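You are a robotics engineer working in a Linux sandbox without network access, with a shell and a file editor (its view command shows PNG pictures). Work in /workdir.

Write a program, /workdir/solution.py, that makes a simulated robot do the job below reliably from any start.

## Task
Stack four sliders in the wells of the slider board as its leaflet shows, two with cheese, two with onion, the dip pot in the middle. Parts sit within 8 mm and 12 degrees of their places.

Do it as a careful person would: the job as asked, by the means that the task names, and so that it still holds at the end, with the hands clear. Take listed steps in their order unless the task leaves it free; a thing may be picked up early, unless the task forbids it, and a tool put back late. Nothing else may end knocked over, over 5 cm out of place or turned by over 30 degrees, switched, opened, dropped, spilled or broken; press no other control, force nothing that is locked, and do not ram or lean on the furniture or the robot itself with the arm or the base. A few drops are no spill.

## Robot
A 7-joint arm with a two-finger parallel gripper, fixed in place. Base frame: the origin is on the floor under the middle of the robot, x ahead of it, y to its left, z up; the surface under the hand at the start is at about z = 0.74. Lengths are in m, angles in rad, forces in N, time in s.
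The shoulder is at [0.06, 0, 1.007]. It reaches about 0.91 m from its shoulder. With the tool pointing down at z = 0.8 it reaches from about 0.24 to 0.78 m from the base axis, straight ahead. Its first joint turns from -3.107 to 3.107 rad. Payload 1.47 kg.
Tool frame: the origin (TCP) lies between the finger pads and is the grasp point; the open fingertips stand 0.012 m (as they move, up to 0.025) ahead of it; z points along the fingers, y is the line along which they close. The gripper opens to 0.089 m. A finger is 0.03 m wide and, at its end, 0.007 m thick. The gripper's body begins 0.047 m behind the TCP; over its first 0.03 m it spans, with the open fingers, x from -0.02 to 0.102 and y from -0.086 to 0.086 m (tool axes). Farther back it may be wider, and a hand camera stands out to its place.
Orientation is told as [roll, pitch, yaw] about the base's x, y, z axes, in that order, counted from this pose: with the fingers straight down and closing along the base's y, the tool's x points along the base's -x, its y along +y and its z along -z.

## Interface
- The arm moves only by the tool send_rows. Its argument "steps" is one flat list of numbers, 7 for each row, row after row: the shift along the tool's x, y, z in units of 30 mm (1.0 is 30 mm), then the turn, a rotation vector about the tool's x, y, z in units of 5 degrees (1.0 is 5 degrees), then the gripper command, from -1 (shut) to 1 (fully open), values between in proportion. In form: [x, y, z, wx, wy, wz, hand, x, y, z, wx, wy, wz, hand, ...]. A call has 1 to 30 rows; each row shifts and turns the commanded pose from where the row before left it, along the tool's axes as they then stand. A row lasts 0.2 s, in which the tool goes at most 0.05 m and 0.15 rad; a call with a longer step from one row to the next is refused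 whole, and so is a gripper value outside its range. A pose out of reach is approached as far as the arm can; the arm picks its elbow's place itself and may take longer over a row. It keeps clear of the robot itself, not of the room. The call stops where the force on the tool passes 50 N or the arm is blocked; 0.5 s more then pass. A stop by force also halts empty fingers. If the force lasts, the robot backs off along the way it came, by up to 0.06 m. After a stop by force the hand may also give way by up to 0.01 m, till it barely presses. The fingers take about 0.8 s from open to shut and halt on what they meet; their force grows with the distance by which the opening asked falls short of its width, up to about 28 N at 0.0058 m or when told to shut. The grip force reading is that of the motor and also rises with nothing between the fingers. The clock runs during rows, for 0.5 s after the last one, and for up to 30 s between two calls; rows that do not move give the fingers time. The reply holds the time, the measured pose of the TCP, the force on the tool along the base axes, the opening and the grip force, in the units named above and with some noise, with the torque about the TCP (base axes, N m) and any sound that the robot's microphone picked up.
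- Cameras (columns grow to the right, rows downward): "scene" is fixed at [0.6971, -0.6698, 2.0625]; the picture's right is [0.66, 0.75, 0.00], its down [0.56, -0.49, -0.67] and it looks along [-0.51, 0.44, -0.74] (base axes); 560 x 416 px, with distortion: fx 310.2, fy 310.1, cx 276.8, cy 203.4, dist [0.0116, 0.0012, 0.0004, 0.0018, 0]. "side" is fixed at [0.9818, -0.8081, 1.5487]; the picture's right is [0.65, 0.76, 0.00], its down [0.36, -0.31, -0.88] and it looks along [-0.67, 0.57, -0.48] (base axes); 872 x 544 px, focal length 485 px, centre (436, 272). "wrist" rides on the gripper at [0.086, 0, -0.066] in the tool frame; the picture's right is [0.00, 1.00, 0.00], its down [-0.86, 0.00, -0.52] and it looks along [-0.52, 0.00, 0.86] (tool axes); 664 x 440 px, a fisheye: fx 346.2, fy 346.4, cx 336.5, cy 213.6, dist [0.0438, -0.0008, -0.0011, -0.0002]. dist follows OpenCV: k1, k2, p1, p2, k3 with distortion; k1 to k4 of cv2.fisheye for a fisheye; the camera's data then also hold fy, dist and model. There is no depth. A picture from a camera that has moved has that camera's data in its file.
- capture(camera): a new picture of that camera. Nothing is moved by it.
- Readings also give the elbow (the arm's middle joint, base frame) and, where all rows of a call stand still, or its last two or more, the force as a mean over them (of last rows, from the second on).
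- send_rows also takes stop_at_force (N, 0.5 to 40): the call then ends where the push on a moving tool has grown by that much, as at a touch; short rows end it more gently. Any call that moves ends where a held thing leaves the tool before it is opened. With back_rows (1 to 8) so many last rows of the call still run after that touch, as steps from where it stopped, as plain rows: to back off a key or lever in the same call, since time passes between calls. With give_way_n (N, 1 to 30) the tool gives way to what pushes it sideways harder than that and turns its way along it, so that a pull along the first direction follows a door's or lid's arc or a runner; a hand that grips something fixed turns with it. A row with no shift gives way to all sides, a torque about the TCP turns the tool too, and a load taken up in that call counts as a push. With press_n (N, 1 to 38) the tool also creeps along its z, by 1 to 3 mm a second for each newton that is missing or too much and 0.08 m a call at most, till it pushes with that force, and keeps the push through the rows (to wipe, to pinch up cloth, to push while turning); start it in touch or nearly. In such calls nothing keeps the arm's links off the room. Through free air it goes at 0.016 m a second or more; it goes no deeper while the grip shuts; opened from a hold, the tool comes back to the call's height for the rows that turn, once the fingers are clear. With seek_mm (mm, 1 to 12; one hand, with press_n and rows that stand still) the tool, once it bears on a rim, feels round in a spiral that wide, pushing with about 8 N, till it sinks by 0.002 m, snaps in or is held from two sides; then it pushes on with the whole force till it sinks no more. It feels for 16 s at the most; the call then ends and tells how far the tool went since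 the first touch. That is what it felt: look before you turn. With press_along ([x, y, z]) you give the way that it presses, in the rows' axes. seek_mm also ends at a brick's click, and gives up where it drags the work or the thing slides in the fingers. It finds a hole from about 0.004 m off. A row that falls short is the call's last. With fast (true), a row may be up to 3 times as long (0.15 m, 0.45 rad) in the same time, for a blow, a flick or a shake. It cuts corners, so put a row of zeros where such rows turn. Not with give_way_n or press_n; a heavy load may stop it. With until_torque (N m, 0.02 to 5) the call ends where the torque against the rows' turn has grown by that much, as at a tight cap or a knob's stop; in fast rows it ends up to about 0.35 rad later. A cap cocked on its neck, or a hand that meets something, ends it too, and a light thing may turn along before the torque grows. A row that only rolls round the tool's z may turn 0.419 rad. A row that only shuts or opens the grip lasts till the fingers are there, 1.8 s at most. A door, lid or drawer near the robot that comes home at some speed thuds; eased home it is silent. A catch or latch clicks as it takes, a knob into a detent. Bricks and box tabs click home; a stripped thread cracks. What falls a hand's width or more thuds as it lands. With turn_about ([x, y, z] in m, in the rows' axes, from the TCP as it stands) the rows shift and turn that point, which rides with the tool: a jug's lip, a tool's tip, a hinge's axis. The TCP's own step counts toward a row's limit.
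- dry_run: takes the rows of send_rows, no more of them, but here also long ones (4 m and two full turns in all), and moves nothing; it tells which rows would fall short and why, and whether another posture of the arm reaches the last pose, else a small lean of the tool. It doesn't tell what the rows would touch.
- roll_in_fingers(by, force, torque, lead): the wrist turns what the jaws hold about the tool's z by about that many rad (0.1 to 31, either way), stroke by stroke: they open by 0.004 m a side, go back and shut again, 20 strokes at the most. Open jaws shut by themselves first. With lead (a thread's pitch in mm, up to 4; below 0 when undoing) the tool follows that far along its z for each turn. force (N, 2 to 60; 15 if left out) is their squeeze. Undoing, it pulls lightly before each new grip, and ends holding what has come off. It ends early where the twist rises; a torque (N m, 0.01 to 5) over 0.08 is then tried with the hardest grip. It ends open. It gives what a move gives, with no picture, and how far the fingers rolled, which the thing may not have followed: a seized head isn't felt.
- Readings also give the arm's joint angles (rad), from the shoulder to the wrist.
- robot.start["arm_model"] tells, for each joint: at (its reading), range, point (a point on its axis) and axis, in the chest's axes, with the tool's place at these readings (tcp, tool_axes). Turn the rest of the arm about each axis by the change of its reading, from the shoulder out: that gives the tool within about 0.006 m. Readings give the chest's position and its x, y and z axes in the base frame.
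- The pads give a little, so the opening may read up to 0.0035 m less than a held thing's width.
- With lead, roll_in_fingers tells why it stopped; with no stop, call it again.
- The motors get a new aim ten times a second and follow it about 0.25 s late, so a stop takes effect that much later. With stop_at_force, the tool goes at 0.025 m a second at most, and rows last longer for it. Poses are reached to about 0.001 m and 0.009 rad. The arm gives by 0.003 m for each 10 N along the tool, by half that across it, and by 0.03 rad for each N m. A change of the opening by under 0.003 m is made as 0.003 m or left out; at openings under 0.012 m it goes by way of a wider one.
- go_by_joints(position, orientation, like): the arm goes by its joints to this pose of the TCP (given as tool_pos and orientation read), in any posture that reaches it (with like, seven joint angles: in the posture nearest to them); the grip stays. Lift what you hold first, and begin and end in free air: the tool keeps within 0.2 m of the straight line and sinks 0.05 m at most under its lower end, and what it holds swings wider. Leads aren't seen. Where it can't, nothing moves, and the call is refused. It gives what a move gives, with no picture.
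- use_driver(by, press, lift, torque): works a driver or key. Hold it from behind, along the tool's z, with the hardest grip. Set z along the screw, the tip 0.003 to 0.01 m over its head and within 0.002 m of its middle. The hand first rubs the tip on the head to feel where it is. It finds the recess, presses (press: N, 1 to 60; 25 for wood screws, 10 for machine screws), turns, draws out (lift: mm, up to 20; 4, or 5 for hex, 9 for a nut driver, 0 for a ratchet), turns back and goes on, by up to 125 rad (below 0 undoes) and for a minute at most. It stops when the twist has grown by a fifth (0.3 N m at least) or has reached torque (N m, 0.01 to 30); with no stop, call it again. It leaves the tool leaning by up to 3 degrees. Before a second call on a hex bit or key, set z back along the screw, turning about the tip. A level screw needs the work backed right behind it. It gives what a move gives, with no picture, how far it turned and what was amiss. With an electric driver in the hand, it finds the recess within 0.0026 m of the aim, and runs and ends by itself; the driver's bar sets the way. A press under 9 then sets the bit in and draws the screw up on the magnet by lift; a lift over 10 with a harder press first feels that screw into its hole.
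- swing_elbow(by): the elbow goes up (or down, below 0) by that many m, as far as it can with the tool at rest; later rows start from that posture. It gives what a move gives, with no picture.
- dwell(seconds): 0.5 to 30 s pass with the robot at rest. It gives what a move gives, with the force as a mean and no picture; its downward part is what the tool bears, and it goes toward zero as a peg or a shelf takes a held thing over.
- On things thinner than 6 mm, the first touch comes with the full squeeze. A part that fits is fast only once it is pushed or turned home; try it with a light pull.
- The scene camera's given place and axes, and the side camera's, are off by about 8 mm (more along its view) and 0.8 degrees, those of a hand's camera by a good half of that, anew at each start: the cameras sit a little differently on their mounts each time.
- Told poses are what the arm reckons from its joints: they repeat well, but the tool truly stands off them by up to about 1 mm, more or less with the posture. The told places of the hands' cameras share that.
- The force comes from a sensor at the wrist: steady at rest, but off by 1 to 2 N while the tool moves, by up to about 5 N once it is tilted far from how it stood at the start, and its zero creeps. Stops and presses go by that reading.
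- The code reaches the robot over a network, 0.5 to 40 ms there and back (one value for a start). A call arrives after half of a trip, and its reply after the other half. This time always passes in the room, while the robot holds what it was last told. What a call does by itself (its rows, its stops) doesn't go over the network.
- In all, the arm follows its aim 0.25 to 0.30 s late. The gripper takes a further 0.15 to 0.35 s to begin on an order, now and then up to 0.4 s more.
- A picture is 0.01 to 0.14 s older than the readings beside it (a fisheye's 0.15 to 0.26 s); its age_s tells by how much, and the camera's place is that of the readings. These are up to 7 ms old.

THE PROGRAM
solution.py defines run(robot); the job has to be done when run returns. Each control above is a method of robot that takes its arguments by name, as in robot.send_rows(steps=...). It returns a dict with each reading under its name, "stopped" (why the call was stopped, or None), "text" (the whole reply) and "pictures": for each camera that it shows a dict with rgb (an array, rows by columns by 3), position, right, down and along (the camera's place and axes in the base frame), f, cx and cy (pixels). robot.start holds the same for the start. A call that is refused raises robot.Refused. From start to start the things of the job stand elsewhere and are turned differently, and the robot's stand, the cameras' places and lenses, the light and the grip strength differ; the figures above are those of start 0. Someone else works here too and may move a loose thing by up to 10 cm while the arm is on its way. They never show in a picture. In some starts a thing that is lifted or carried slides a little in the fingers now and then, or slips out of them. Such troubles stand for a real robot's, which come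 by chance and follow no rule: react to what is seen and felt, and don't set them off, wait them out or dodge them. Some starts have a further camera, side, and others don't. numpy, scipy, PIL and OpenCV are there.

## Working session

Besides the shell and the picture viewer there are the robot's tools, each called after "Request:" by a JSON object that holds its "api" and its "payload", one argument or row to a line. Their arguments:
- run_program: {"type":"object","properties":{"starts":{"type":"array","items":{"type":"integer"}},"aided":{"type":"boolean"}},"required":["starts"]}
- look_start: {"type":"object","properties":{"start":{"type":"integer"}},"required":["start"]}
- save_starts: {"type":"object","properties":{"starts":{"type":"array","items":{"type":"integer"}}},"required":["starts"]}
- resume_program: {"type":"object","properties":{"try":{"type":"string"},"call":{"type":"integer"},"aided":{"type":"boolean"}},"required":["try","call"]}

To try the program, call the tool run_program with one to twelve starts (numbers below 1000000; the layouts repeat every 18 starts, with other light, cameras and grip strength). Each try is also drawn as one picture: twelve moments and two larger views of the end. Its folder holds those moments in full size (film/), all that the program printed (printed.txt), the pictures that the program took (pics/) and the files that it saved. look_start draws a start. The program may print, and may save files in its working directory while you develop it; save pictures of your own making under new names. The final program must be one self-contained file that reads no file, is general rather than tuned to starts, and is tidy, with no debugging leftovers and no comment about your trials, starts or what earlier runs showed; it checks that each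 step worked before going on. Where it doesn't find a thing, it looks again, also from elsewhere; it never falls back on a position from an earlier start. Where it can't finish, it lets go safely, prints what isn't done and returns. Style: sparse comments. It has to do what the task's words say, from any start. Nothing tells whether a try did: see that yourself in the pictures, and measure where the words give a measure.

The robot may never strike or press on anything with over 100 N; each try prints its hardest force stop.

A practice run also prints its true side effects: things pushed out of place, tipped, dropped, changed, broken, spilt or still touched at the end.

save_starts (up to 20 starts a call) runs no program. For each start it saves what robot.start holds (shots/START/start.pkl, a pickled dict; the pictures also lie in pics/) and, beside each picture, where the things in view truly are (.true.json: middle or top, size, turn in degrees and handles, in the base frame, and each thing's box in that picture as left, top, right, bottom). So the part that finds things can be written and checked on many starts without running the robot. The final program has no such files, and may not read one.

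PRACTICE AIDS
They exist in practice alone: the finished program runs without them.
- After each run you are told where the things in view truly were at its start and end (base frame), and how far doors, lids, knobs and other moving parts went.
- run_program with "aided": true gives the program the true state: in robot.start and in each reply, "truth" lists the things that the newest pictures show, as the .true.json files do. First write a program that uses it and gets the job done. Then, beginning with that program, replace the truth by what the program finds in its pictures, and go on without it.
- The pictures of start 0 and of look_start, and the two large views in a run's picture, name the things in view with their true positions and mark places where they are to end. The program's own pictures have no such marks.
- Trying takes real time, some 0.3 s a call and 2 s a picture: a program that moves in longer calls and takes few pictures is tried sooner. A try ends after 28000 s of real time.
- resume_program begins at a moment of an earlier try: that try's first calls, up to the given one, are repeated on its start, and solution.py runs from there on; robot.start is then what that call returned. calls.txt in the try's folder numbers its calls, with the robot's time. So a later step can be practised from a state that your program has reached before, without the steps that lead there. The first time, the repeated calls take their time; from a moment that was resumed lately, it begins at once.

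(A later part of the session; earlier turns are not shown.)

Request:
{"api": "run_program", "payload": {
  "starts": [2,5,7,10,12,13],
  "aided": true
}}

```text
start 2: the program ran to its end; ended at 1038 s after 777 calls; force stops 0; side effects: none; picture: runs/049_start2/film.png
truly, at the start (base frame, m): slider board middle [0.377, 0.546, 0.748], turned -45.0 degrees; dip pot middle [0.23, 0.405, 0.755], turned 24.0 degrees; bun base middle [0.112, 0.516, 0.752], turned 135.0 degrees; grilled patty middle [0.257, 0.316, 0.747], turned -12.0 degrees; cheese square middle [0.428, 0.26, 0.751], turned -49.0 degrees; bun top middle [0.053, 0.575, 0.756], turned 135.0 degrees; bun base middle [0.169, 0.452, 0.748], turned -127.0 degrees; grilled patty middle [0.436, 0.378, 0.751], turned 166.0 degrees; cheese square middle [0.491, 0.315, 0.751], turned -43.0 degrees; bun top middle [0.111, 0.634, 0.756], turned -175.0 degrees; bun base middle [0.229, 0.634, 0.752], turned -85.0 degrees; grilled patty middle [0.498, 0.432, 0.751], turned -159.0 degrees; onion slice middle [0.553, 0.369, 0.752], turned -37.0 degrees; bun top middle [0.169, 0.693, 0.756], turned -125.0 degrees; bun base middle [0.287, 0.693, 0.752], turned -15.0 degrees; grilled patty middle [0.561, 0.487, 0.751], turned -124.0 degrees
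truly, at the end (base frame, m): slider board middle [0.378, 0.546, 0.748], turned -45.0 degrees; dip pot middle [0.377, 0.546, 0.767], turned 10.0 degrees; bun base middle [0.304, 0.548, 0.76], turned 96.0 degrees; grilled patty middle [0.377, 0.473, 0.775], turned -25.0 degrees; cheese square middle [0.305, 0.547, 0.784], turned -45.0 degrees; bun top middle [0.305, 0.547, 0.799], turned 89.0 degrees; bun base middle [0.379, 0.474, 0.76], turned -159.0 degrees; grilled patty middle [0.305, 0.547, 0.775], turned 79.0 degrees; cheese square middle [0.377, 0.474, 0.784], turned -135.0 degrees; bun top middle [0.38, 0.62, 0.801], turned 145.0 degrees; bun base middle [0.453, 0.545, 0.76], turned -115.0 degrees; grilled patty middle [0.451, 0.547, 0.775], turned 171.0 degrees; onion slice middle [0.379, 0.62, 0.785], turned -29.0 degrees; bun top middle [0.378, 0.474, 0.799], turned -161.0 degrees; bun base middle [0.381, 0.62, 0.76], turned -99.0 degrees; grilled patty middle [0.378, 0.619, 0.775], turned -124.0 degrees
Trying again: the dip pot is no longer where it was seen.
Trying again: the fingers met something beside the patty.
Trying again: the cheese is no longer where it was seen.
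Trying again: the bun top leans too far and has to be set down first.
Done: four sliders and the dip pot are on the board.

start 5: the program ran to its end; ended at 971 s after 728 calls; force stops 0; side effects: none; picture: runs/049_start5/film.png
truly, at the start (base frame, m): slider board middle [0.371, 0.467, 0.748], turned -53.0 degrees; dip pot middle [0.286, 0.296, 0.755], turned 9.0 degrees; bun base middle [0.128, 0.462, 0.752], turned 134.0 degrees; grilled patty middle [0.356, 0.226, 0.751], turned 134.0 degrees; cheese square middle [0.414, 0.165, 0.751], turned -46.0 degrees; bun top middle [0.07, 0.522, 0.756], turned 134.0 degrees; bun base middle [0.194, 0.381, 0.748], turned -86.0 degrees; grilled patty middle [0.416, 0.283, 0.751], turned 169.0 degrees; cheese square middle [0.474, 0.222, 0.751], turned -40.0 degrees; bun top middle [0.129, 0.58, 0.756], turned -176.0 degrees; bun base middle [0.205, 0.536, 0.752], turned 44.0 degrees; grilled patty middle [0.476, 0.34, 0.751], turned -156.0 degrees; onion slice middle [0.534, 0.28, 0.752], turned -34.0 degrees; bun top middle [0.189, 0.637, 0.756], turned -126.0 degrees; bun base middle [0.307, 0.634, 0.752], turned -16.0 degrees; grilled patty middle [0.536, 0.398, 0.751], turned -121.0 degrees
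truly, at the end (base frame, m): slider board middle [0.371, 0.467, 0.748], turned -53.0 degrees; dip pot middle [0.371, 0.467, 0.767], turned -71.0 degrees; bun base middle [0.298, 0.478, 0.76], turned 32.0 degrees; grilled patty middle [0.381, 0.54, 0.775], turned 137.0 degrees; cheese square middle [0.362, 0.394, 0.784], turned -52.0 degrees; bun top middle [0.381, 0.54, 0.801], turned 82.0 degrees; bun base middle [0.361, 0.395, 0.76], turned -116.0 degrees; grilled patty middle [0.298, 0.478, 0.775], turned 167.0 degrees; cheese square middle [0.298, 0.478, 0.784], turned -55.0 degrees; bun top middle [0.361, 0.395, 0.799], turned 138.0 degrees; bun base middle [0.382, 0.54, 0.76], turned 5.0 degrees; grilled patty middle [0.36, 0.393, 0.775], turned -137.0 degrees; onion slice middle [0.444, 0.457, 0.785], turned -28.0 degrees; bun top middle [0.297, 0.477, 0.799], turned 140.0 degrees; bun base middle [0.443, 0.459, 0.76], turned -64.0 degrees; grilled patty middle [0.444, 0.457, 0.775], turned -63.0 degrees
Done: four sliders and the dip pot are on the board.

start 7: the program ran to its end; ended at 228 s after 172 calls; force stops 0; side effects: none; picture: runs/049_start7/film.png
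truly, at the start (base frame, m): slider board middle [0.373, 0.5, 0.748], turned -52.0 degrees; dip pot middle [0.289, 0.373, 0.755], turned 162.0 degrees; bun base middle [0.136, 0.493, 0.752], turned 135.0 degrees; grilled patty middle [0.181, 0.401, 0.747], turned -174.0 degrees; cheese square middle [0.43, 0.167, 0.751], turned -44.0 degrees; bun top middle [0.076, 0.552, 0.756], turned 135.0 degrees; bun base middle [0.194, 0.552, 0.752], turned -155.0 degrees; grilled patty middle [0.269, 0.28, 0.747], turned -144.0 degrees; cheese square middle [0.487, 0.227, 0.751], turned -38.0 degrees; bun top middle [0.135, 0.611, 0.756], turned -175.0 degrees; bun base middle [0.253, 0.611, 0.752], turned -85.0 degrees; grilled patty middle [0.353, 0.224, 0.751], turned -167.0 degrees; onion slice middle [0.544, 0.287, 0.752], turned -32.0 degrees; bun top middle [0.193, 0.67, 0.756], turned -125.0 degrees; bun base middle [0.311, 0.67, 0.752], turned -15.0 degrees; grilled patty middle [0.482, 0.358, 0.751], turned 168.0 degrees
truly, at the end (base frame, m): slider board middle [0.373, 0.5, 0.748], turned -52.0 degrees; dip pot middle [0.289, 0.389, 0.757], turned 134.0 degrees; bun base middle [0.136, 0.493, 0.752], turned 135.0 degrees; grilled patty middle [0.181, 0.401, 0.747], turned -174.0 degrees; cheese square middle [0.43, 0.167, 0.751], turned -44.0 degrees; bun top middle [0.076, 0.552, 0.756], turned 135.0 degrees; bun base middle [0.194, 0.552, 0.752], turned -155.0 degrees; grilled patty middle [0.269, 0.28, 0.747], turned -144.0 degrees; cheese square middle [0.487, 0.227, 0.751], turned -38.0 degrees; bun top middle [0.135, 0.611, 0.756], turned -175.0 degrees; bun base middle [0.253, 0.611, 0.752], turned -85.0 degrees; grilled patty middle [0.353,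 0.224, 0.751], turned -167.0 degrees; onion slice middle [0.544, 0.287, 0.752], turned -32.0 degrees; bun top middle [0.193, 0.67, 0.756], turned -125.0 degrees; bun base middle [0.311, 0.67, 0.752], turned -15.0 degrees; grilled patty middle [0.482, 0.358, 0.751], turned 168.0 degrees
Trying again: the dip pot slipped out of the fingers.
Stopping: no dip pot was found.
Not done: 1 x dip pot, 4 x bun base, 4 x patty, 2 x onion, 2 x cheese, 4 x bun top

start 10: the program ran to its end; ended at 878 s after 649 calls; force stops 0; side effects: none; picture: runs/049_start10/film.png
truly, at the start (base frame, m): slider board middle [0.311, 0.562, 0.748], turned -52.0 degrees; dip pot middle [0.178, 0.496, 0.755], turned -59.0 degrees; bun base middle [0.108, 0.431, 0.748], turned 138.0 degrees; grilled patty middle [0.311, 0.321, 0.751], turned 137.0 degrees; cheese square middle [0.372, 0.264, 0.751], turned -43.0 degrees; bun top middle [-0.014, 0.578, 0.756], turned 136.0 degrees; bun base middle [0.067, 0.542, 0.752], turned -137.0 degrees; grilled patty middle [0.24, 0.409, 0.747], turned 81.0 degrees; cheese square middle [0.429, 0.324, 0.751], turned -37.0 degrees; bun top middle [0.044, 0.637, 0.756], turned -174.0 degrees; bun base middle [0.162, 0.638, 0.752], turned -84.0 degrees; grilled patty middle [0.407, 0.426, 0.751], turned -80.0 degrees; onion slice middle [0.485, 0.385, 0.752], turned -31.0 degrees; bun top middle [0.102, 0.696, 0.756], turned -124.0 degrees; bun base middle [0.22, 0.697, 0.752], turned -14.0 degrees; grilled patty middle [0.481, 0.503, 0.751], turned -118.0 degrees
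truly, at the end (base frame, m): slider board middle [0.311, 0.562, 0.748], turned -52.0 degrees; dip pot middle [0.31, 0.562, 0.767], turned -92.0 degrees; bun base middle [0.302, 0.488, 0.76], turned 95.0 degrees; grilled patty middle [0.384, 0.554, 0.775], turned 123.0 degrees; cheese square middle [0.303, 0.49, 0.784], turned -52.0 degrees; bun top middle [0.238, 0.57, 0.799], turned 75.0 degrees; bun base middle [0.238, 0.571, 0.76], turned 173.0 degrees; grilled patty middle [0.237, 0.571, 0.775], turned 52.0 degrees; cheese square middle [0.238, 0.571, 0.784], turned -52.0 degrees; bun top middle [0.319, 0.636, 0.801], turned 138.0 degrees; bun base middle [0.32, 0.636, 0.76], turned -117.0 degrees; grilled patty middle [0.302, 0.489, 0.775], turned -93.0 degrees; onion slice middle [0.384, 0.555, 0.785], turned -35.0 degrees; bun top middle [0.302, 0.49, 0.799], turned -172.0 degrees; bun base middle [0.384, 0.554, 0.76], turned -52.0 degrees; grilled patty middle [0.319, 0.635, 0.775], turned 139.0 degrees
Trying again: the patty is no longer where it was seen.
Done: four sliders and the dip pot are on the board.

start 12: the program ran to its end; ended at 225 s after 173 calls; force stops 0; side effects: none; picture: runs/049_start12/film.png
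truly, at the start (base frame, m): slider board middle [0.308, 0.556, 0.748], turned -47.0 degrees; dip pot middle [0.252, 0.411, 0.755], turned 154.0 degrees; bun base middle [0.181, 0.47, 0.748], turned 168.0 degrees; grilled patty middle [0.323, 0.346, 0.751], turned 136.0 degrees; cheese square middle [0.384, 0.288, 0.751], turned -44.0 degrees; bun top middle [0.077, 0.589, 0.756], turned 42.0 degrees; bun base middle [0.152, 0.644, 0.752], turned -158.0 degrees; grilled patty middle [0.38, 0.406, 0.751], turned 171.0 degrees; cheese square middle [0.441, 0.348, 0.751], turned -38.0 degrees; bun top middle [0.072, 0.681, 0.756], turned 34.0 degrees; bun base middle [0.213, 0.7, 0.752], turned -88.0 degrees; grilled patty middle [0.438, 0.466, 0.751], turned -154.0 degrees; onion slice middle [0.498, 0.408, 0.752], turned -32.0 degrees; bun top middle [0.157, 0.762, 0.756], turned -128.0 degrees; bun base middle [0.275, 0.756, 0.752], turned -18.0 degrees; grilled patty middle [0.618, 0.402, 0.747], turned 124.0 degrees
truly, at the end (base frame, m): slider board middle [0.308, 0.556, 0.748], turned -47.0 degrees; dip pot middle [0.237, 0.436, 0.757], turned 135.0 degrees; bun base middle [0.181, 0.47, 0.748], turned 168.0 degrees; grilled patty middle [0.323, 0.346, 0.751], turned 136.0 degrees; cheese square middle [0.384, 0.288, 0.751], turned -44.0 degrees; bun top middle [0.077, 0.589, 0.756], turned 42.0 degrees; bun base middle [0.152, 0.644, 0.752], turned -158.0 degrees; grilled patty middle [0.38, 0.406, 0.751], turned 171.0 degrees; cheese square middle [0.441, 0.348, 0.751], turned -38.0 degrees; bun top middle [0.072, 0.681, 0.756], turned 34.0 degrees; bun base middle [0.213, 0.7, 0.752], turned -88.0 degrees; grilled patty middle [0.438, 0.466, 0.751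], turned -154.0 degrees; onion slice middle [0.498, 0.408, 0.752], turned -32.0 degrees; bun top middle [0.157, 0.762, 0.756], turned -128.0 degrees; bun base middle [0.275, 0.756, 0.752], turned -18.0 degrees; grilled patty middle [0.618, 0.402, 0.747], turned 124.0 degrees
Stopping: no dip pot was found.
Not done: 1 x dip pot, 4 x bun base, 4 x patty, 2 x onion, 2 x cheese, 4 x bun top

start 13: the program ran to its end; ended at 231 s after 174 calls; force stops 0; side effects: none; picture: runs/049_start13/film.png
truly, at the start (base frame, m): slider board middle [0.354, 0.45, 0.748], turned -48.0 degrees; dip pot middle [0.272, 0.295, 0.755], turned 145.0 degrees; bun base middle [0.102, 0.437, 0.752], turned 137.0 degrees; grilled patty middle [0.31, 0.18, 0.751], turned 135.0 degrees; cheese square middle [0.37, 0.121, 0.751], turned -45.0 degrees; bun top middle [0.088, 0.544, 0.756], turned 28.0 degrees; bun base middle [0.159, 0.497, 0.752], turned -153.0 degrees; grilled patty middle [0.369, 0.239, 0.751], turned 170.0 degrees; cheese square middle [0.428, 0.18, 0.751], turned -39.0 degrees; bun top middle [0.168, 0.343, 0.752], turned 133.0 degrees; bun base middle [0.216, 0.557, 0.752], turned -83.0 degrees; grilled patty middle [0.427, 0.298, 0.751], turned -155.0 degrees; onion slice middle [0.487, 0.239, 0.752], turned -33.0 degrees; bun top middle [0.155, 0.615, 0.756], turned -123.0 degrees; bun base middle [0.273, 0.618, 0.752], turned -13.0 degrees; grilled patty middle [0.486, 0.357, 0.751], turned -120.0 degrees
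truly, at the end (base frame, m): slider board middle [0.354, 0.45, 0.748], turned -48.0 degrees; dip pot middle [0.276, 0.323, 0.757], turned 135.0 degrees; bun base middle [0.102, 0.437, 0.752], turned 137.0 degrees; grilled patty middle [0.31, 0.18, 0.751], turned 135.0 degrees; cheese square middle [0.37, 0.121, 0.751], turned -45.0 degrees; bun top middle [0.088, 0.544, 0.756], turned 28.0 degrees; bun base middle [0.159, 0.497, 0.752], turned -153.0 degrees; grilled patty middle [0.369, 0.239, 0.751], turned 170.0 degrees; cheese square middle [0.428, 0.18, 0.751], turned -39.0 degrees; bun top middle [0.168, 0.343, 0.752], turned 133.0 degrees; bun base middle [0.216, 0.557, 0.752], turned -83.0 degrees; grilled patty middle [0.427, 0.298, 0.751], turned -155.0 degrees; onion slice middle [0.487, 0.239, 0.752], turned -33.0 degrees; bun top middle [0.155, 0.615, 0.756], turned -123.0 degrees; bun base middle [0.273, 0.618, 0.752], turned -13.0 degrees; grilled patty middle [0.486, 0.357, 0.751], turned -120.0 degrees
Stopping: no dip pot was found.
Not done: 1 x dip pot, 4 x bun base, 4 x patty, 2 x onion, 2 x cheese, 4 x bun top
```

```bash
cd /workdir && ls && wc -l src/*.py && cat build.sh && ls runs 2>/dev/null | tail -20
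```

```text
bak
base.py
bs.py
build.sh
cal.pkl
chk.py
cs.py
data.py
dev.py
es.py
ev.pkl
ev.py
ev2.py
ev3.sh
fn.py
fnv.py
g1.py
g2.py
gs.py
hs.py
lf.py
lp.py
m2.py
m3.py
mo.py
mos.py
ob.py
pics
rp.py
runs
sc.py
sd.py
shots
solution.py
src
st0.py
st1.py
st2.py
start0
sv.py
t1.py
t2.py
t3.py
t4.py
t5.py
t6.py
t7.py
t8.py
tp.py
tr.sh
ts.py
v
vac.py
vac.txt
wb.py
x1.py
x2.py
x3.py
x4.py
x5.py
x6.py
  127 src/a_vision.py
  202 src/b_fit.py
  166 src/c_find.py
  141 src/d_arm.py
  529 src/e_job.py
 1165 total
#!/bin/bash
cd /workdir; cat src/?_*.py > solution.py; [ "$1" = final ] || sed "s/DROPRATE/${1:-0}/" dev.py >> solution.py; [ "$1" = final ] || cat vac.txt >> solution.py; python -c "import ast;ast.parse(open('solution.py').read())" && wc -l solution.py
041_start0
042_start0
043_start0
044_start0
045_start0
046_start1
046_start11
046_start4
047_start1
047_start14
047_start4
048_start1
048_start16
048_start8
049_start10
049_start12
049_start13
049_start2
049_start5
049_start7
```

```bash
cd /workdir && cat src/a_vision.py src/b_fit.py
```

```text
"""Stack four sliders and the dip pot on the slider board, guided by the wrist camera and by touch."""
import copy
from collections import Counter

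import cv2
import numpy as np
from scipy.spatial.transform import Rotation

TABLE = 0.74
MM = 0.001


def turn(vector):
    return cv2.Rodrigues(np.asarray(vector, float))[0]


def about_z(angle):
    return turn([0, 0, angle])


def unit(angle):
    return np.stack([np.cos(angle), np.sin(angle), 0 * np.asarray(angle)], -1)


def wrap(angle, period=2 * np.pi):
    return (angle + period / 2) % period - period / 2


def yaw_of(rotation):
    return np.arctan2(rotation[1, 0] - rotation[0, 1], rotation[0, 0] + rotation[1, 1])


def tip_length(opening):
    """How far the fingertips stand ahead of the TCP."""
    return np.sqrt(0.055 ** 2 - (opening / 2 - 0.0089) ** 2) - 0.0297


def table_grey(rgb):
    """Samples of the coolest colour that covers much of the picture."""
    samples = cv2.blur(rgb, (5, 5))[::3, ::3].reshape(-1, 3) + 1
    lit = (samples.max(1) < 250) & (samples.min(1) > 50)
    samples = samples[lit] if lit.mean() > 0.05 else samples
    warmth = samples[:, 0] / samples[:, 2]
    return samples[warmth < 1.17 * np.percentile(warmth, 12)]


class Eye:
    """The wrist camera's mount on the tool: as it is told, and its error."""

    def __init__(self, picture, position, rotation):
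        axes = np.array([picture['right'], picture['down'], picture['along']]).T
        self.place = rotation.T @ (picture['position'] - position)
        self.axes = Rotation.from_matrix(rotation.T @ axes).as_matrix()
        self.error = np.zeros(6)


class View:
    """A picture as brightness, redness and yellowness, with the table's grey at (1, 0, 0)."""

    def __init__(self, picture, eye=None, position=None, rotation=None, opening=None, cast=None):
        self.picture, self.eye, self.position, self.rotation = picture, eye, position, rotation
        rgb = np.asarray(picture['rgb'], np.float32)
        grey = table_grey(rgb)
        self.cast = np.median(grey / grey[:, 1:2], 0) if cast is None else cast
        balanced = rgb / (self.cast * np.median(grey[:, 1])).astype(np.float32)
        # An overexposed channel is taken to be no darker than the others, so that white stays white.
        balanced += np.clip((rgb - 246) / 6, 0, 1) * (balanced.max(-1, keepdims=True) - balanced)
        r, g, b = np.moveaxis(balanced, -1, 0)
        self.image = cv2.GaussianBlur(np.dstack([(r + g + b) / 3, r - g, g - b]), (0, 0), 0.8)
        self.glare = 240 / np.median(grey[:, 1]) / self.cast
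        self.free = np.ones(rgb.shape[:2], np.uint8)
        self.free[:3] = self.free[-3:] = self.free[:, :3] = self.free[:, -3:] = 0
        if eye is not None:
            self.mask_gripper(opening)

    def camera(self):
        if self.eye is None:
            p = self.picture
            return np.array(p['position']), np.array([p['right'], p['down'], p['along']]).T
        eye = self.eye
        return (self.position + self.rotation @ (eye.place + eye.error[:3]),
                self.rotation @ turn(eye.error[3:]) @ eye.axes)

    def project(self, points):
        place, axes = self.camera()
        p = self.picture
        x, y, z = np.moveaxis((points - place) @ axes, -1, 0)
        r = np.hypot(x, y) + 1e-9
        a = np.arctan2(r, z)
        if self.eye is None:
            a = np.tan(np.minimum(a, 1.4))
        else:
            a = a * np.polyval([*p['dist'][3::-1], 1], np.minimum(a, 1.5) ** 2)
        return np.stack([p['cx'] + p['f'] * a * x / r, p['cy'] + p.get('fy', p['f']) * a * y / r], -1)

    def mask_gripper(self, opening):
        self.free[-len(self.free) // 12:] = 0
        tip, half = tip_length(opening), opening / 2
        for side in (-1, 1):
            for ys, zs in (((0, 0.012), (tip - 0.01, tip + 0.002)), ((0, 0.019), (tip - 0.05, tip - 0.008)),
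                           ((-0.004, 0.034), (tip - 0.07, tip - 0.04)), ((0.01, 0.06), (-0.06, -0.04))):
                box = [[x, side * (half + y), z] for x in (-0.017, 0.017) for y in ys for z in zs]
                self.mask(self.position + np.array(box) @ self.rotation.T)

    def mask(self, points):
        cv2.fillConvexPoly(self.free, cv2.convexHull(np.round(self.project(points)).astype(np.int32)), 0)

    def without(self, things):
        view = copy.copy(self)
        view.free = self.free.copy()
        for thing in things:
            view.mask(thing.world(thing.outline(self, whole=True)[0] * [1.08, 1.08, 1]))
        return view

    def read(self, pixels):
        """The colours at these pixels, and whether they can be seen."""
        flat = np.float32(pixels).reshape(-1, pixels.shape[-2], 2)
        colours = cv2.remap(self.image, flat, None, cv2.INTER_LINEAR, borderMode=cv2.BORDER_REPLICATE)
        seen = cv2.remap(self.free, flat, None, cv2.INTER_NEAREST)
        return colours.reshape(*pixels.shape[:-1], 3), seen.reshape(pixels.shape[:-1]) > 0

    def plan(self, centre, half, z, step):
        """The picture as seen from above on a level plane: points, colours, seen."""
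        ticks = np.arange(-half, half + step / 2, step)
        x, y = np.meshgrid(centre[0] + ticks, centre[1] + ticks)
        points = np.dstack([x, y, np.full_like(x, z)])
        return (points, *self.read(self.project(points)))


# Shapes are (radius, height) profiles in mm; for squares the radius is half the side.
SHAPES = {
    'board': [(90, 17)],
    'pot': [(16.5, 0), (18, 30)],
    'base': [(25, 0), (27.3, 4), (27.9, 11), (27.3, 16)],
    'patty': [(26, 0), (27.5, 3), (27.8, 11), (25.9, 14)],
    'cheese': [(21.7, 0), (21.8, 5)],
    'onion': [(24.3, 0), (24.7, 7)],
    'top': [(27, 0), (28.1, 3), (28.1, 7), (27.5, 11.5), (25, 16), (20.5, 19.7), (14.5, 22.6), (7, 24.4), (1, 25)],
}
SHAPES.update({f'upturned {bun}': [(radius, SHAPES[bun][-1][1] - height) for radius, height in SHAPES[bun][::-1]]
               for bun in ('base', 'top')})
# A bun that has landed upside down has the colours of the other half.
UPTURNED = {'upturned base': 'top', 'upturned top': 'base'}
SQUARE = ('board', 'cheese')
# Edges within the outline: radius, height, and how the colour changes outward.
RINGS = {
    'pot': [(14.7, 30, (1, 0, 0)), (17.9, 30, (-1, 0, 0))],
    'base': [(25.8, 16, (-0.7, 0.7, 0))],
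    'upturned top': [(25.5, 25, (-0.7, 0.7, 0))],
    'onion': [(22.75, 7, (-1, 0, 0))],
    'cheese': [(21.8, 5, (0, 0, -1))],
}
WEIGHTS = np.array([0.5, 1, 1], np.float32)


class Thing:
    """A thing's pose: x, y, z of its foot, its lean about x and y, and its yaw."""

    def __init__(self, kind, foot, yaw=0.0):
        self.kind, self.pose = kind, np.array([*foot, 0, 0, yaw], float)
        self.look, self.profile = UPTURNED.get(kind, kind), np.array(SHAPES[kind]) * MM
        self.radius, self.height = self.profile.max(0)
        self.support = 0.0

    def copy(self):
        other = Thing(self.kind, self.foot)
        other.pose, other.support = self.pose.copy(), self.support
        return other

    @property
    def foot(self):
        return self.pose[:3]

    @property
    def middle(self):
        return self.foot + self.tilt[:, 2] * self.height / 2

    @property
    def top(self):
        return self.foot + self.tilt[:, 2] * self.height

    @property
    def peak(self):
        return self.top[2] + self.radius * np.sin(self.lean)

    @property
    def lean(self):
        return np.hypot(*self.pose[3:5])

    @property
    def tilt(self):
        return turn([*self.pose[3:5], 0])

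    @property
    def rotation(self):
        return self.tilt @ about_z(self.pose[5])

    def moved(self, rotation, pivot, goal):
        """The thing once it is turned about the pivot, and the pivot is taken to the goal."""
        other, rotated = self.copy(), rotation @ self.rotation
        yaw = yaw_of(rotated)
        lean = Rotation.from_matrix(rotated @ about_z(-yaw)).as_rotvec()
        other.pose[:] = *(goal + rotation @ (self.foot - pivot)), *lean[:2], yaw
        return other

    def world(self, points):
        return self.foot + np.asarray(points) @ self.rotation.T

    def distance(self, points):
        """How far points lie outside the thing, as seen from above."""
        local = (np.asarray(points) - self.middle) @ about_z(self.pose[5])[:, :2]
        if self.kind not in SQUARE:
            return np.linalg.norm(local, axis=-1) - self.radius
        beyond = abs(local) - self.radius
        return np.linalg.norm(np.maximum(beyond, 0), axis=-1) + np.minimum(beyond.max(-1), 0)

    def coincides(self, other):
        apart = other.middle - self.middle
        return self.look == other.look and np.hypot(*apart[:2]) < 0.02 and abs(apart[2]) < max(0.6 * self.height, 0.006)

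    def outline(self, view, whole=False):
        """Points of the visible edges in the thing's frame, their outward ways and colour changes."""
        camera = (view.camera()[0] - self.foot) @ self.rotation
        if self.kind in SQUARE:
            count = 24 if self.kind == 'board' else 14
            out = np.repeat(unit(np.arange(4) * np.pi / 2), count, 0)
            slide = np.cross([0, 0, 1], out) * np.tile(np.linspace(-0.9, 0.9, count), 4)[:, None] * self.radius
        else:
            out = unit(np.arange(60) * np.pi / 30)
            slide = 0 * out
        radii, heights = self.profile.T
        reach = (radii - (out @ camera)[:, None]) / np.maximum(camera[2] - heights, 0.01)
        radii, heights = self.profile[reach.argmax(1)].T
        points = [out * radii[:, None] + slide + np.outer(heights, [0, 0, 1])]
        changes = [0 * out]
        for radius, height, change in RINGS.get(self.kind, []):
            points.append((out * radius + [0, 0, height]) * MM + slide)
            changes.append(0 * out + change)
        if self.kind == 'pot' and not whole:
            points, changes = points[1:], changes[1:]
        return np.vstack(points), np.vstack([out] * len(points)), np.vstack(changes)


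def edge_strength(view, pixels, normals, changes):
    outer, seen_outer = view.read(pixels + normals)
    inner, seen_inner = view.read(pixels - normals)
    step = outer - inner
    strength = np.where(changes.any(-1), np.maximum((step * changes).sum(-1), 0) * 0.5,
                        np.linalg.norm(step * WEIGHTS, axis=-1))
    return strength, 0.3 + (outer[..., 0] + inner[..., 0]) * 0.35, seen_outer & seen_inner


def edge_lines(thing, view):
    points, out, changes = thing.outline(view)
    pixels = view.project(thing.world(points))
    along = view.project(thing.world(points + np.cross([0, 0, MM], out))) - pixels
    normals = along[:, ::-1] * [-1, 1] / np.linalg.norm(along, axis=1, keepdims=True)
    return points, pixels, normals, changes


def find_edges(thing, view, width):
    """The edge nearest to each outline point, within so many pixels."""
    points, pixels, normals, changes = edge_lines(thing, view)
    offsets = np.arange(-width, width + 0.1, 0.5)
    strength, light, seen = edge_strength(view, pixels[:, None] + offsets[:, None] * normals[:, None],
                                          normals[:, None], changes[:, None])
    strength /= light.mean(1, keepdims=True)
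    left, middle, right = strength[:, :-2], strength[:, 1:-1], strength[:, 2:]
    peaks = (middle >= left) & (middle > right)
    best = (peaks * middle * np.exp(-(offsets[1:-1] / width) ** 2)).argmax(1)
    rows = np.arange(len(best))
    left, middle, right = left[rows, best], middle[rows, best], right[rows, best]
    offset = offsets[1:-1][best] + 0.25 * (left - right) / np.minimum(left - 2 * middle + right, -1e-9)
    seen = seen.all(1)
    weight = (seen & peaks[rows, best]) * np.clip((middle - 0.02) / 0.05, 0, 1)
    offset = np.where(weight > 0, offset, 0)
    return points, pixels + offset[:, None] * normals, normals, weight, seen


def adjust(things, views, spread, eye=None, widths=(5, 3, 2.5)):
    """Fit the poses, and with an eye its mount too, to the edges; spread is how far each may stray."""
    states = [thing.pose for thing in things] + ([eye.error] if eye else [])
    spread = np.concatenate([np.ravel(spread), [0.01] * 3 + [0.012] * 3 if eye else []])
    prior = np.concatenate(states)
    free = np.flatnonzero(spread)

    def put(values):
        for state, part in zip(states, values.reshape(-1, 6)):
            state[:] = part

    def misses():
        return [((view.project(thing.world(points)) - pixels) * normals).sum(1)
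                for thing, view, (points, pixels, normals, _, _) in pairs]

    for width in widths:
        pairs = [(thing, view, find_edges(thing, view, width)) for thing in things for view in views]
        weight = np.concatenate([edges[3] for _, _, edges in pairs])
        values, miss, slopes = np.concatenate(states), np.concatenate(misses()), []
        for index in free:
            put(values + 1e-5 * (np.arange(len(values)) == index))
            slopes.append((np.concatenate(misses()) - miss) / 1e-5 * spread[index])
        slopes, strayed, step = np.array(slopes).T, (values - prior)[free] / spread[free], np.zeros(len(free))
        for scale in (width / 2, width / 3, 0.7, 0.7):
            weighted = slopes.T * weight * 0.3 / (1 + ((miss + slopes @ step) / scale) ** 2)
            step = -np.linalg.solve(weighted @ slopes + np.eye(len(free)), weighted @ miss + strayed)
        values[free] += step * spread[free]
        put(values)
    for thing in things:
        marks = [(edges[3] * np.exp(-(miss / 2) ** 2), edges[4])
                 for (other, _, edges), miss in zip(pairs, misses()) if other is thing]
        hits, seen = np.concatenate(marks, 1)
        thing.support = hits.sum() / max(seen.sum(), (0.15 if thing.kind == 'board' else 0.5) * len(seen) / len(views))


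def slide_onto(thing, view, reach, turns=(0,), axes=((1, 0, 0), (0, 1, 0))):
    """Shift the thing along these axes to where its outline lies best on edges."""
    ticks = np.linspace(-reach, reach, 2 * min(int(reach / (0.8 * MM)), 15) + 1)
    shifts = np.stack(np.meshgrid(*[ticks] * len(axes)), -1).reshape(-1, len(axes)) @ np.array(axes)
    start, best = thing.pose.copy(), (-1, None)
    for angle in turns:
        thing.pose[5] = start[5] + angle
        points, _, normals, changes = edge_lines(thing, view)
        pixels = view.project(thing.world(points) + shifts[:, None])
        strength, light, seen = edge_strength(view, pixels, normals, changes)
        scores = np.where(seen, strength / (strength + 0.1 * light), 0.15).mean(1)
        if scores.max() > best[0]:
            best = scores.max(), thing.pose + [*shifts[scores.argmax()], 0, 0, 0]
    thing.pose[:] = best[1]
    return best[0]
```

```bash
cd /workdir && cat src/c_find.py src/d_arm.py
```

```text
# Hue in degrees, saturation and brightness, each from and to.
COLOURS = {
    'board': ((17, 37), (0.2, 0.65), (0.3, 1.1)),
    'pot': ((-15, 14), (0.4, 9), (0.08, 1.1)),
    'base': ((52, 120), (0.14, 0.45), (0.5, 9)),
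    'patty': ((8, 34), (0.13, 0.6), (0.1, 0.68)),
    'cheese': ((53, 90), (0.44, 1.2), (0.3, 9)),
    'onion': ((-75, 5), (0.04, 0.5), (0.45, 9)),
    'top': ((32, 52), (0.48, 1.0), (0.28, 1.4)),
}
# The same where the red is overexposed.
GLARING = {
    'base': ((52, 100), (0.04, 0.45), (0, 9)),
    'cheese': ((66, 100), (0.4, 1.2), (0, 9)),
    'onion': ((-75, 10), (0.025, 0.5), (0, 9)),
    'top': ((32, 68), (0.42, 1.0), (0, 9)),
}


def coloured(colours, kind, view, lenient=False):
    light, red, yellow = np.moveaxis(colours, -1, 0)
    values = np.degrees(np.arctan2(yellow, red)), np.hypot(red, yellow) / np.maximum(light, 0.05), light

    def within(ranges):
        if lenient:
            ranges = np.multiply(ranges, [[1, 1], [0.85, 1.25], [0.5, 1.15]]) + [[-4, 4], [0, 0], [0, 0]]
        return np.all([(low <= value) & (value <= high) for value, (low, high) in zip(values, ranges)], 0)

    glaring = light + (2 * red + yellow) / 3 > view.glare[0]
    return within(COLOURS[kind]) | glaring & within(GLARING.get(kind, COLOURS[kind]))


def face(thing, view, lenient=False):
    """Which shares of the thing's upper face can be seen, and have its colour."""
    x, y = np.meshgrid(*[np.linspace(-0.7, 0.7, 28) * thing.radius * (0.8 if thing.kind == 'pot' else 1)] * 2)
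    height = thing.height * (0.85 if thing.kind in ('top', 'pot') else 1)
    colours, seen = view.read(view.project(thing.world(np.dstack([x, y, 0 * x + height]))))
    right = np.float32(coloured(cv2.blur(colours, (5, 5)), thing.look, view, lenient))
    light, middle = colours[..., 0], np.s_[11:17, 11:17]
    if thing.look in ('base', 'onion'):
        right = np.maximum(right, (light > view.glare.max()) * (1 if lenient else 0.5))
    if not lenient and thing.kind != 'pot' and seen[middle].all() and light[middle].mean() < 0.6 * np.median(light):
        return seen.mean(), 0.0  # A ring, not a disc.
    if not lenient and thing.kind == 'upturned base' and (light / cv2.blur(light, (7, 7)))[5:-5, 5:-5].std() > 0.025:
        return seen.mean(), 0.0  # Sesame seeds: a bun top.
    return seen.mean(), right[seen].sum() / max(seen.sum(), 1)


def mean_under(kernel, image, seen):
    kernel = np.float32(kernel / kernel.sum())
    share = cv2.filter2D(np.float32(seen), -1, kernel, borderType=cv2.BORDER_CONSTANT)
    total = cv2.filter2D(np.float32(image * seen[..., None]), -1, kernel, borderType=cv2.BORDER_CONSTANT)
    return total / np.maximum(share, 0.05)[..., None], share


def spot_board(view):
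    """The best brown square of the board's size within the arm's reach, or None."""
    step, best = 0.005, (0.4, None)
    board = Thing('board', [0, 0, TABLE])
    points, colours, seen = view.plan([0, 0], 0.9, TABLE + board.height, step)
    wood = np.float32(coloured(colours, 'board', view) & seen)
    x, y = np.meshgrid(*[np.arange(-31, 32) * step] * 2)
    for yaw in np.radians(np.arange(0, 90, 5)):
        size = np.maximum(abs(x * np.cos(yaw) + y * np.sin(yaw)), abs(y * np.cos(yaw) - x * np.sin(yaw)))
        inside, around = size < board.radius, (size > board.radius) & (size < board.radius + 0.02)
        scores = cv2.filter2D(wood, -1, np.float32(inside / inside.sum() - around / around.sum()))
        if scores.max() > best[0]:
            best = scores.max(), Thing('board', [*points.reshape(-1, 3)[scores.argmax(), :2], TABLE], yaw)
    return best[1]


def spot_parts(view, kinds):
    """Blots of a part's colour and size that stand out from their ground: kind and a point on the line of sight."""
    step = 0.002
    points, colours, seen = view.plan(view.camera()[0], 0.34, TABLE + 0.017, step)
    smooth = cv2.GaussianBlur(colours, (0, 0), 1.2)
    distance = np.hypot(*np.meshgrid(*[np.arange(-22, 23) * step] * 2))
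    for kind in kinds:
        radius = Thing(kind, [0, 0, 0]).radius * (0.85 if kind == 'pot' else 1)
        layers = np.dstack([colours, coloured(smooth, kind, view)])
        inner, share = mean_under(distance < 0.85 * radius, layers, seen)
        outer, _ = mean_under(abs(distance / radius - 1.3) < 0.15, layers, seen)
        contrast = np.linalg.norm((inner - outer)[..., :3] * WEIGHTS, axis=-1)
        apart = inner[..., 3] - outer[..., 3] > 0.4
        if kind == 'patty':
            apart |= inner[..., 0] < 0.75 * outer[..., 0]
        scores = np.float32((share > 0.8) * (inner[..., 3] > 0.55) * inner[..., 3] * contrast)
        for point in points[apart & (scores > 0.04) & (scores == cv2.dilate(scores, np.ones((15, 15))))]:
            yield kind, point


def freedom(kind, across, height, lean=0.0):
    return [across, across, height, lean, lean, 0.15 * (kind in SQUARE)]


def is_there(thing, views, expected=False):
    """Whether edges and colour bear the thing out; less is asked of one that is expected there."""
    seen, right = np.array([face(thing, view, expected) for view in views]).T
    enough = 0.6 if thing.kind == 'board' else 0.47 if expected else 0.62
    return thing.support > enough and seen @ right > 0.55 * max(seen.sum(), 0.1)


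def follow(thing, view, reach, height=0.003, lean=0.0):
    """The thing as this view shows it, if it is within reach of where it is expected."""
    guesses = thing.copy(), thing.copy()
    slide_onto(guesses[0], view, reach, np.radians([-10, -5, 0, 5, 10]) if thing.kind == 'cheese' else [0])
    for guess in guesses:
        adjust([guess], [view], freedom(thing.kind, 0.003, height, lean))
    best = max(guesses, key=lambda guess: guess.support)
    return best if is_there(best, [view], expected=True) else None


def settle_pose(thing, views, height, widths=(5, 3, 2.5)):
    """Fit a part to several views; it is taken to lie level unless it clearly leans."""
    leaning = thing.copy()
    adjust([leaning], views, freedom(thing.kind, 0.005, height, 0.15), widths=(8, 6, *widths))
    level = Thing(thing.kind, thing.top - [0, 0, thing.height], thing.pose[5])
    adjust([level], views, freedom(thing.kind, 0.005, height), widths=widths)
    margin = 0.06 if thing.lean < 0.25 else -0.03
    return leaning if leaning.lean > 0.08 and leaning.support > level.support + margin else level


def fit_blot(kind, point, view, views, board, leans, count):
    """The part that best explains a blot, of those tried along its line of sight; or None."""
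    camera, guesses, fits = view.camera()[0], [], []
    for level in (0.004, 0.015, 0.028, 0.042, 0.055) if board.distance(point) < 0.05 else (0.004, 0.015):
        for lean in leans:
            thing = Thing(kind, [0, 0, TABLE + level])
            thing.pose[3:5] = lean[:2]
            upper = thing.world([0, 0, 0.7 * thing.height])
            thing.foot[:] += camera + (point - camera) * (camera[2] - upper[2]) / (camera[2] - point[2]) - upper
            turns = np.radians(np.arange(0, 90, 15 if thing.lean else 7.5)) if kind == 'cheese' else [0]
            score = slide_onto(thing, view, 0.009, turns)
            if score > 0.4 and face(thing, view)[1] > 0.5:
                guesses.append((score, thing))
    for _, thing in sorted(guesses, key=lambda guess: -guess[0])[:count]:
        showing = [other for other in views if face(thing, other)[0] > 0.8
                   and np.linalg.norm((other.camera()[0] - thing.foot)[:2]) < 0.3]
        showing = sorted(showing, key=lambda other: np.linalg.norm(other.camera()[0] - thing.foot))[:3]
        # On the board a part may lie at any height, and it takes two views to tell which.
        if len(showing) > (board.distance(thing.foot) < 0 or thing.lean > 0):
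            thing = settle_pose(thing, showing, 0.008, (6, 4, 3, 2.5))
            if is_there(thing, showing) and thing.foot[2] - 0.8 * thing.radius * thing.lean > TABLE - 0.006:
                fits.append(thing)
    return max(fits, key=lambda fit: fit.support, default=None)


def find_parts(views, kinds, board):
    """The parts in these views; of two kinds that look alike, the earlier is tried first."""
    found = []
    looks = {kind: UPTURNED.get(kind, kind) for kind in kinds}
    blots = [(view, *blot) for view in views for blot in spot_parts(view, dict.fromkeys(looks.values()))]
    blots.sort(key=lambda blot: np.linalg.norm(blot[2] - blot[0].camera()[0]))
    leaning = [lean * unit(angle) for lean in (0.35, 0.7) for angle in np.arange(8) * np.pi / 4]
    for leans, count, within in (([np.zeros(2)], 3, 1), (leaning, 10, 0.05)):
        for view, look, point in blots:
            known = [view.project(other.top) for other in found if other.look == look]
            if board.distance(point) > within or any(np.linalg.norm(at - view.project(point)) < 15 for at in known):
                continue
            fits = (fit_blot(kind, point, view, views, board, leans, count) for kind in kinds if looks[kind] == look)
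            thing = next(filter(None, fits), None)
            if thing and not any(map(thing.coincides, found)):
                found.append(thing)
    return found


SHOULDER = np.array([0.06, 0, 1.007])
FLIP = np.diag([1.0, -1, -1])
UP = np.array([0, 0, 1.0])
WIDEST = 0.0887
TRAVEL = TABLE + 0.14


class Setback(Exception):
    pass


def azimuth(point):
    return np.arctan2(point[1] - SHOULDER[1], point[0] - SHOULDER[0])


def facing(heading, tilt):
    """The tool with its camera toward the heading and its fingers leaning that way by tilt."""
    return about_z(heading) @ FLIP @ turn([0, tilt, 0])


def twist_of(position, rotation):
    return wrap(yaw_of(rotation @ FLIP) - azimuth(position))


def within_reach(position, rotation):
    wrist = position - 0.247 * rotation[:, 2] - SHOULDER
    along = wrist @ rotation[:, 2]
    return np.hypot(along, np.sqrt(wrist @ wrist - along ** 2) - 0.076) < 0.635


class Arm:
    def __init__(self, robot):
        self.robot, self.hand = robot, 1.0
        self.note(robot.start)
        self.aim, self.aim_axes = self.position, self.rotation

    def note(self, reply):
        self.position = np.array(reply['tool_pos'], float)
        self.rotation = Rotation.from_euler('xyz', reply['orientation']).as_matrix() @ np.diag([-1.0, 1, -1])
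        self.width, self.squeeze, self.joints = reply['grip_width'], reply['gripper_force'], reply['joint angles']
        return reply.get('stopped')

    def send(self, rows, **options):
        for first in range(0, len(rows), 30):
            steps = [float(value) for row in rows[first:first + 30] for value in row]
            try:
                stopped = self.note(self.robot.send_rows(steps=steps, **options))
            except self.robot.Refused as refusal:
                return str(refusal)
            if stopped:
                return stopped

    def wait(self, seconds=0.5):
        self.note(self.robot.dwell(seconds=seconds))

    def move(self, position, rotation=None, step=0.04, touch=None):
        """Go straight to a pose, never turning the wrist through its end stop. Tells why it stopped, if so."""
        rotation = self.aim_axes if rotation is None else rotation
        shift = position - self.aim
        twist = wrap(twist_of(self.aim, self.aim_axes) + self.joints[6]) - self.joints[6]
        spin = wrap(azimuth(position) - azimuth(self.aim)) + twist_of(position, rotation) - twist
        rest = Rotation.from_matrix(about_z(-spin) @ rotation @ self.aim_axes.T).as_rotvec()
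        count = int(max(np.linalg.norm(shift) / step, (abs(spin) + np.linalg.norm(rest)) / 0.135)) + 1
        rows, axes = [], self.aim_axes
        for share in np.arange(1, count + 1) / count:
            following = about_z(spin * share) @ turn(rest * share) @ self.aim_axes
            angles = Rotation.from_matrix(axes.T @ following).as_rotvec()
            rows.append([*axes.T @ shift / count / 0.03, *np.degrees(angles) / 5, self.hand])
            axes = following
        stopped = self.send(rows, **({'stop_at_force': touch} if touch else {}))
        # The joints move in steps, so a reading tells only roughly where the arm now aims.
        trust = 1 if stopped or np.linalg.norm(self.position - position) > 0.004 else 0.5
        self.aim = position + trust * (self.position - position)
        self.aim_axes = turn(trust * Rotation.from_matrix(self.rotation @ rotation.T).as_rotvec()) @ rotation
        return stopped

    def go(self, position, rotation=None, **options):
        stopped = self.move(position, rotation, **options)
        if stopped or np.linalg.norm(self.position - position) > 0.008:
            raise Setback(f'the arm was held up ({stopped})')

    def rise(self, height=TRAVEL):
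        if self.position[2] < height - 0.005:
            self.go(np.array([*self.position[:2], height]), step=0.025)

    def unwind(self, position):
        """With the upper arm upright, the first and third joints drift apart; set them back at a place in free air."""
        heading = float(azimuth(position))
        if stopped := self.move(position, facing(heading, 0)):
            raise Setback(f'the arm was held up ({stopped})')
        try:
            self.note(self.robot.go_by_joints(position=position.tolist(), orientation=[0, 0, wrap(heading + np.pi)],
                                              like=[heading, -0.3, 0, 2.2, 0, 1.2, 0]))
        except self.robot.Refused:
            return
        self.aim, self.aim_axes = self.position, self.rotation

    def travel(self, position, rotation):
        """Take the empty hand over the things on the table, and round the robot's own column."""
        self.rise()
        if abs(self.joints[2]) > 0.7 or abs(self.joints[6]) > 2.5 or abs(self.joints[0] - azimuth(self.position)) > 1.2:
            self.unwind(SHOULDER + 0.4 * unit(azimuth(self.position)))
        while abs(wrap(azimuth(position) - azimuth(self.position))) > 1.2:
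            swing = about_z(0.8 * np.sign(wrap(azimuth(position) - azimuth(self.position))))
            self.go(SHOULDER + swing @ (self.position - SHOULDER), swing @ self.rotation)
        self.go(np.array([*position[:2], max(position[2], TRAVEL)]), rotation)

    def open_to(self, width):
        self.hand = min(2 * width / WIDEST - 1, 1)

    def release(self, width):
        self.open_to(width)
        self.send([[0] * 6 + [self.hand]])
        for _ in range(6):
            self.wait()
            if self.width > min(width, WIDEST) - 0.003:
                return
        raise Setback('the fingers did not open')

    def settle_grip(self):
        steady = 0
        for _ in range(12):
            width, squeeze = self.width, self.squeeze
            self.wait()
            steady = steady + 1 if abs(self.width - width) < 0.0007 and abs(self.squeeze - squeeze) < 2 else 0
            if steady >= (2 if 1.5 < self.squeeze < 8 else 4):
                return

    def close(self, width):
        """Close gently; a grip that comes out hard is taken anew."""
        openings = np.linspace((self.hand + 1) * WIDEST / 2, width, 5)
        for attempt in range(3):
            if attempt:
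                self.release(openings[0])
            self.open_to(width)
            self.send([[0] * 6 + [2 * opening / WIDEST - 1] for opening in openings[1:]])
            self.settle_grip()
            if self.squeeze < 14:
                return
```

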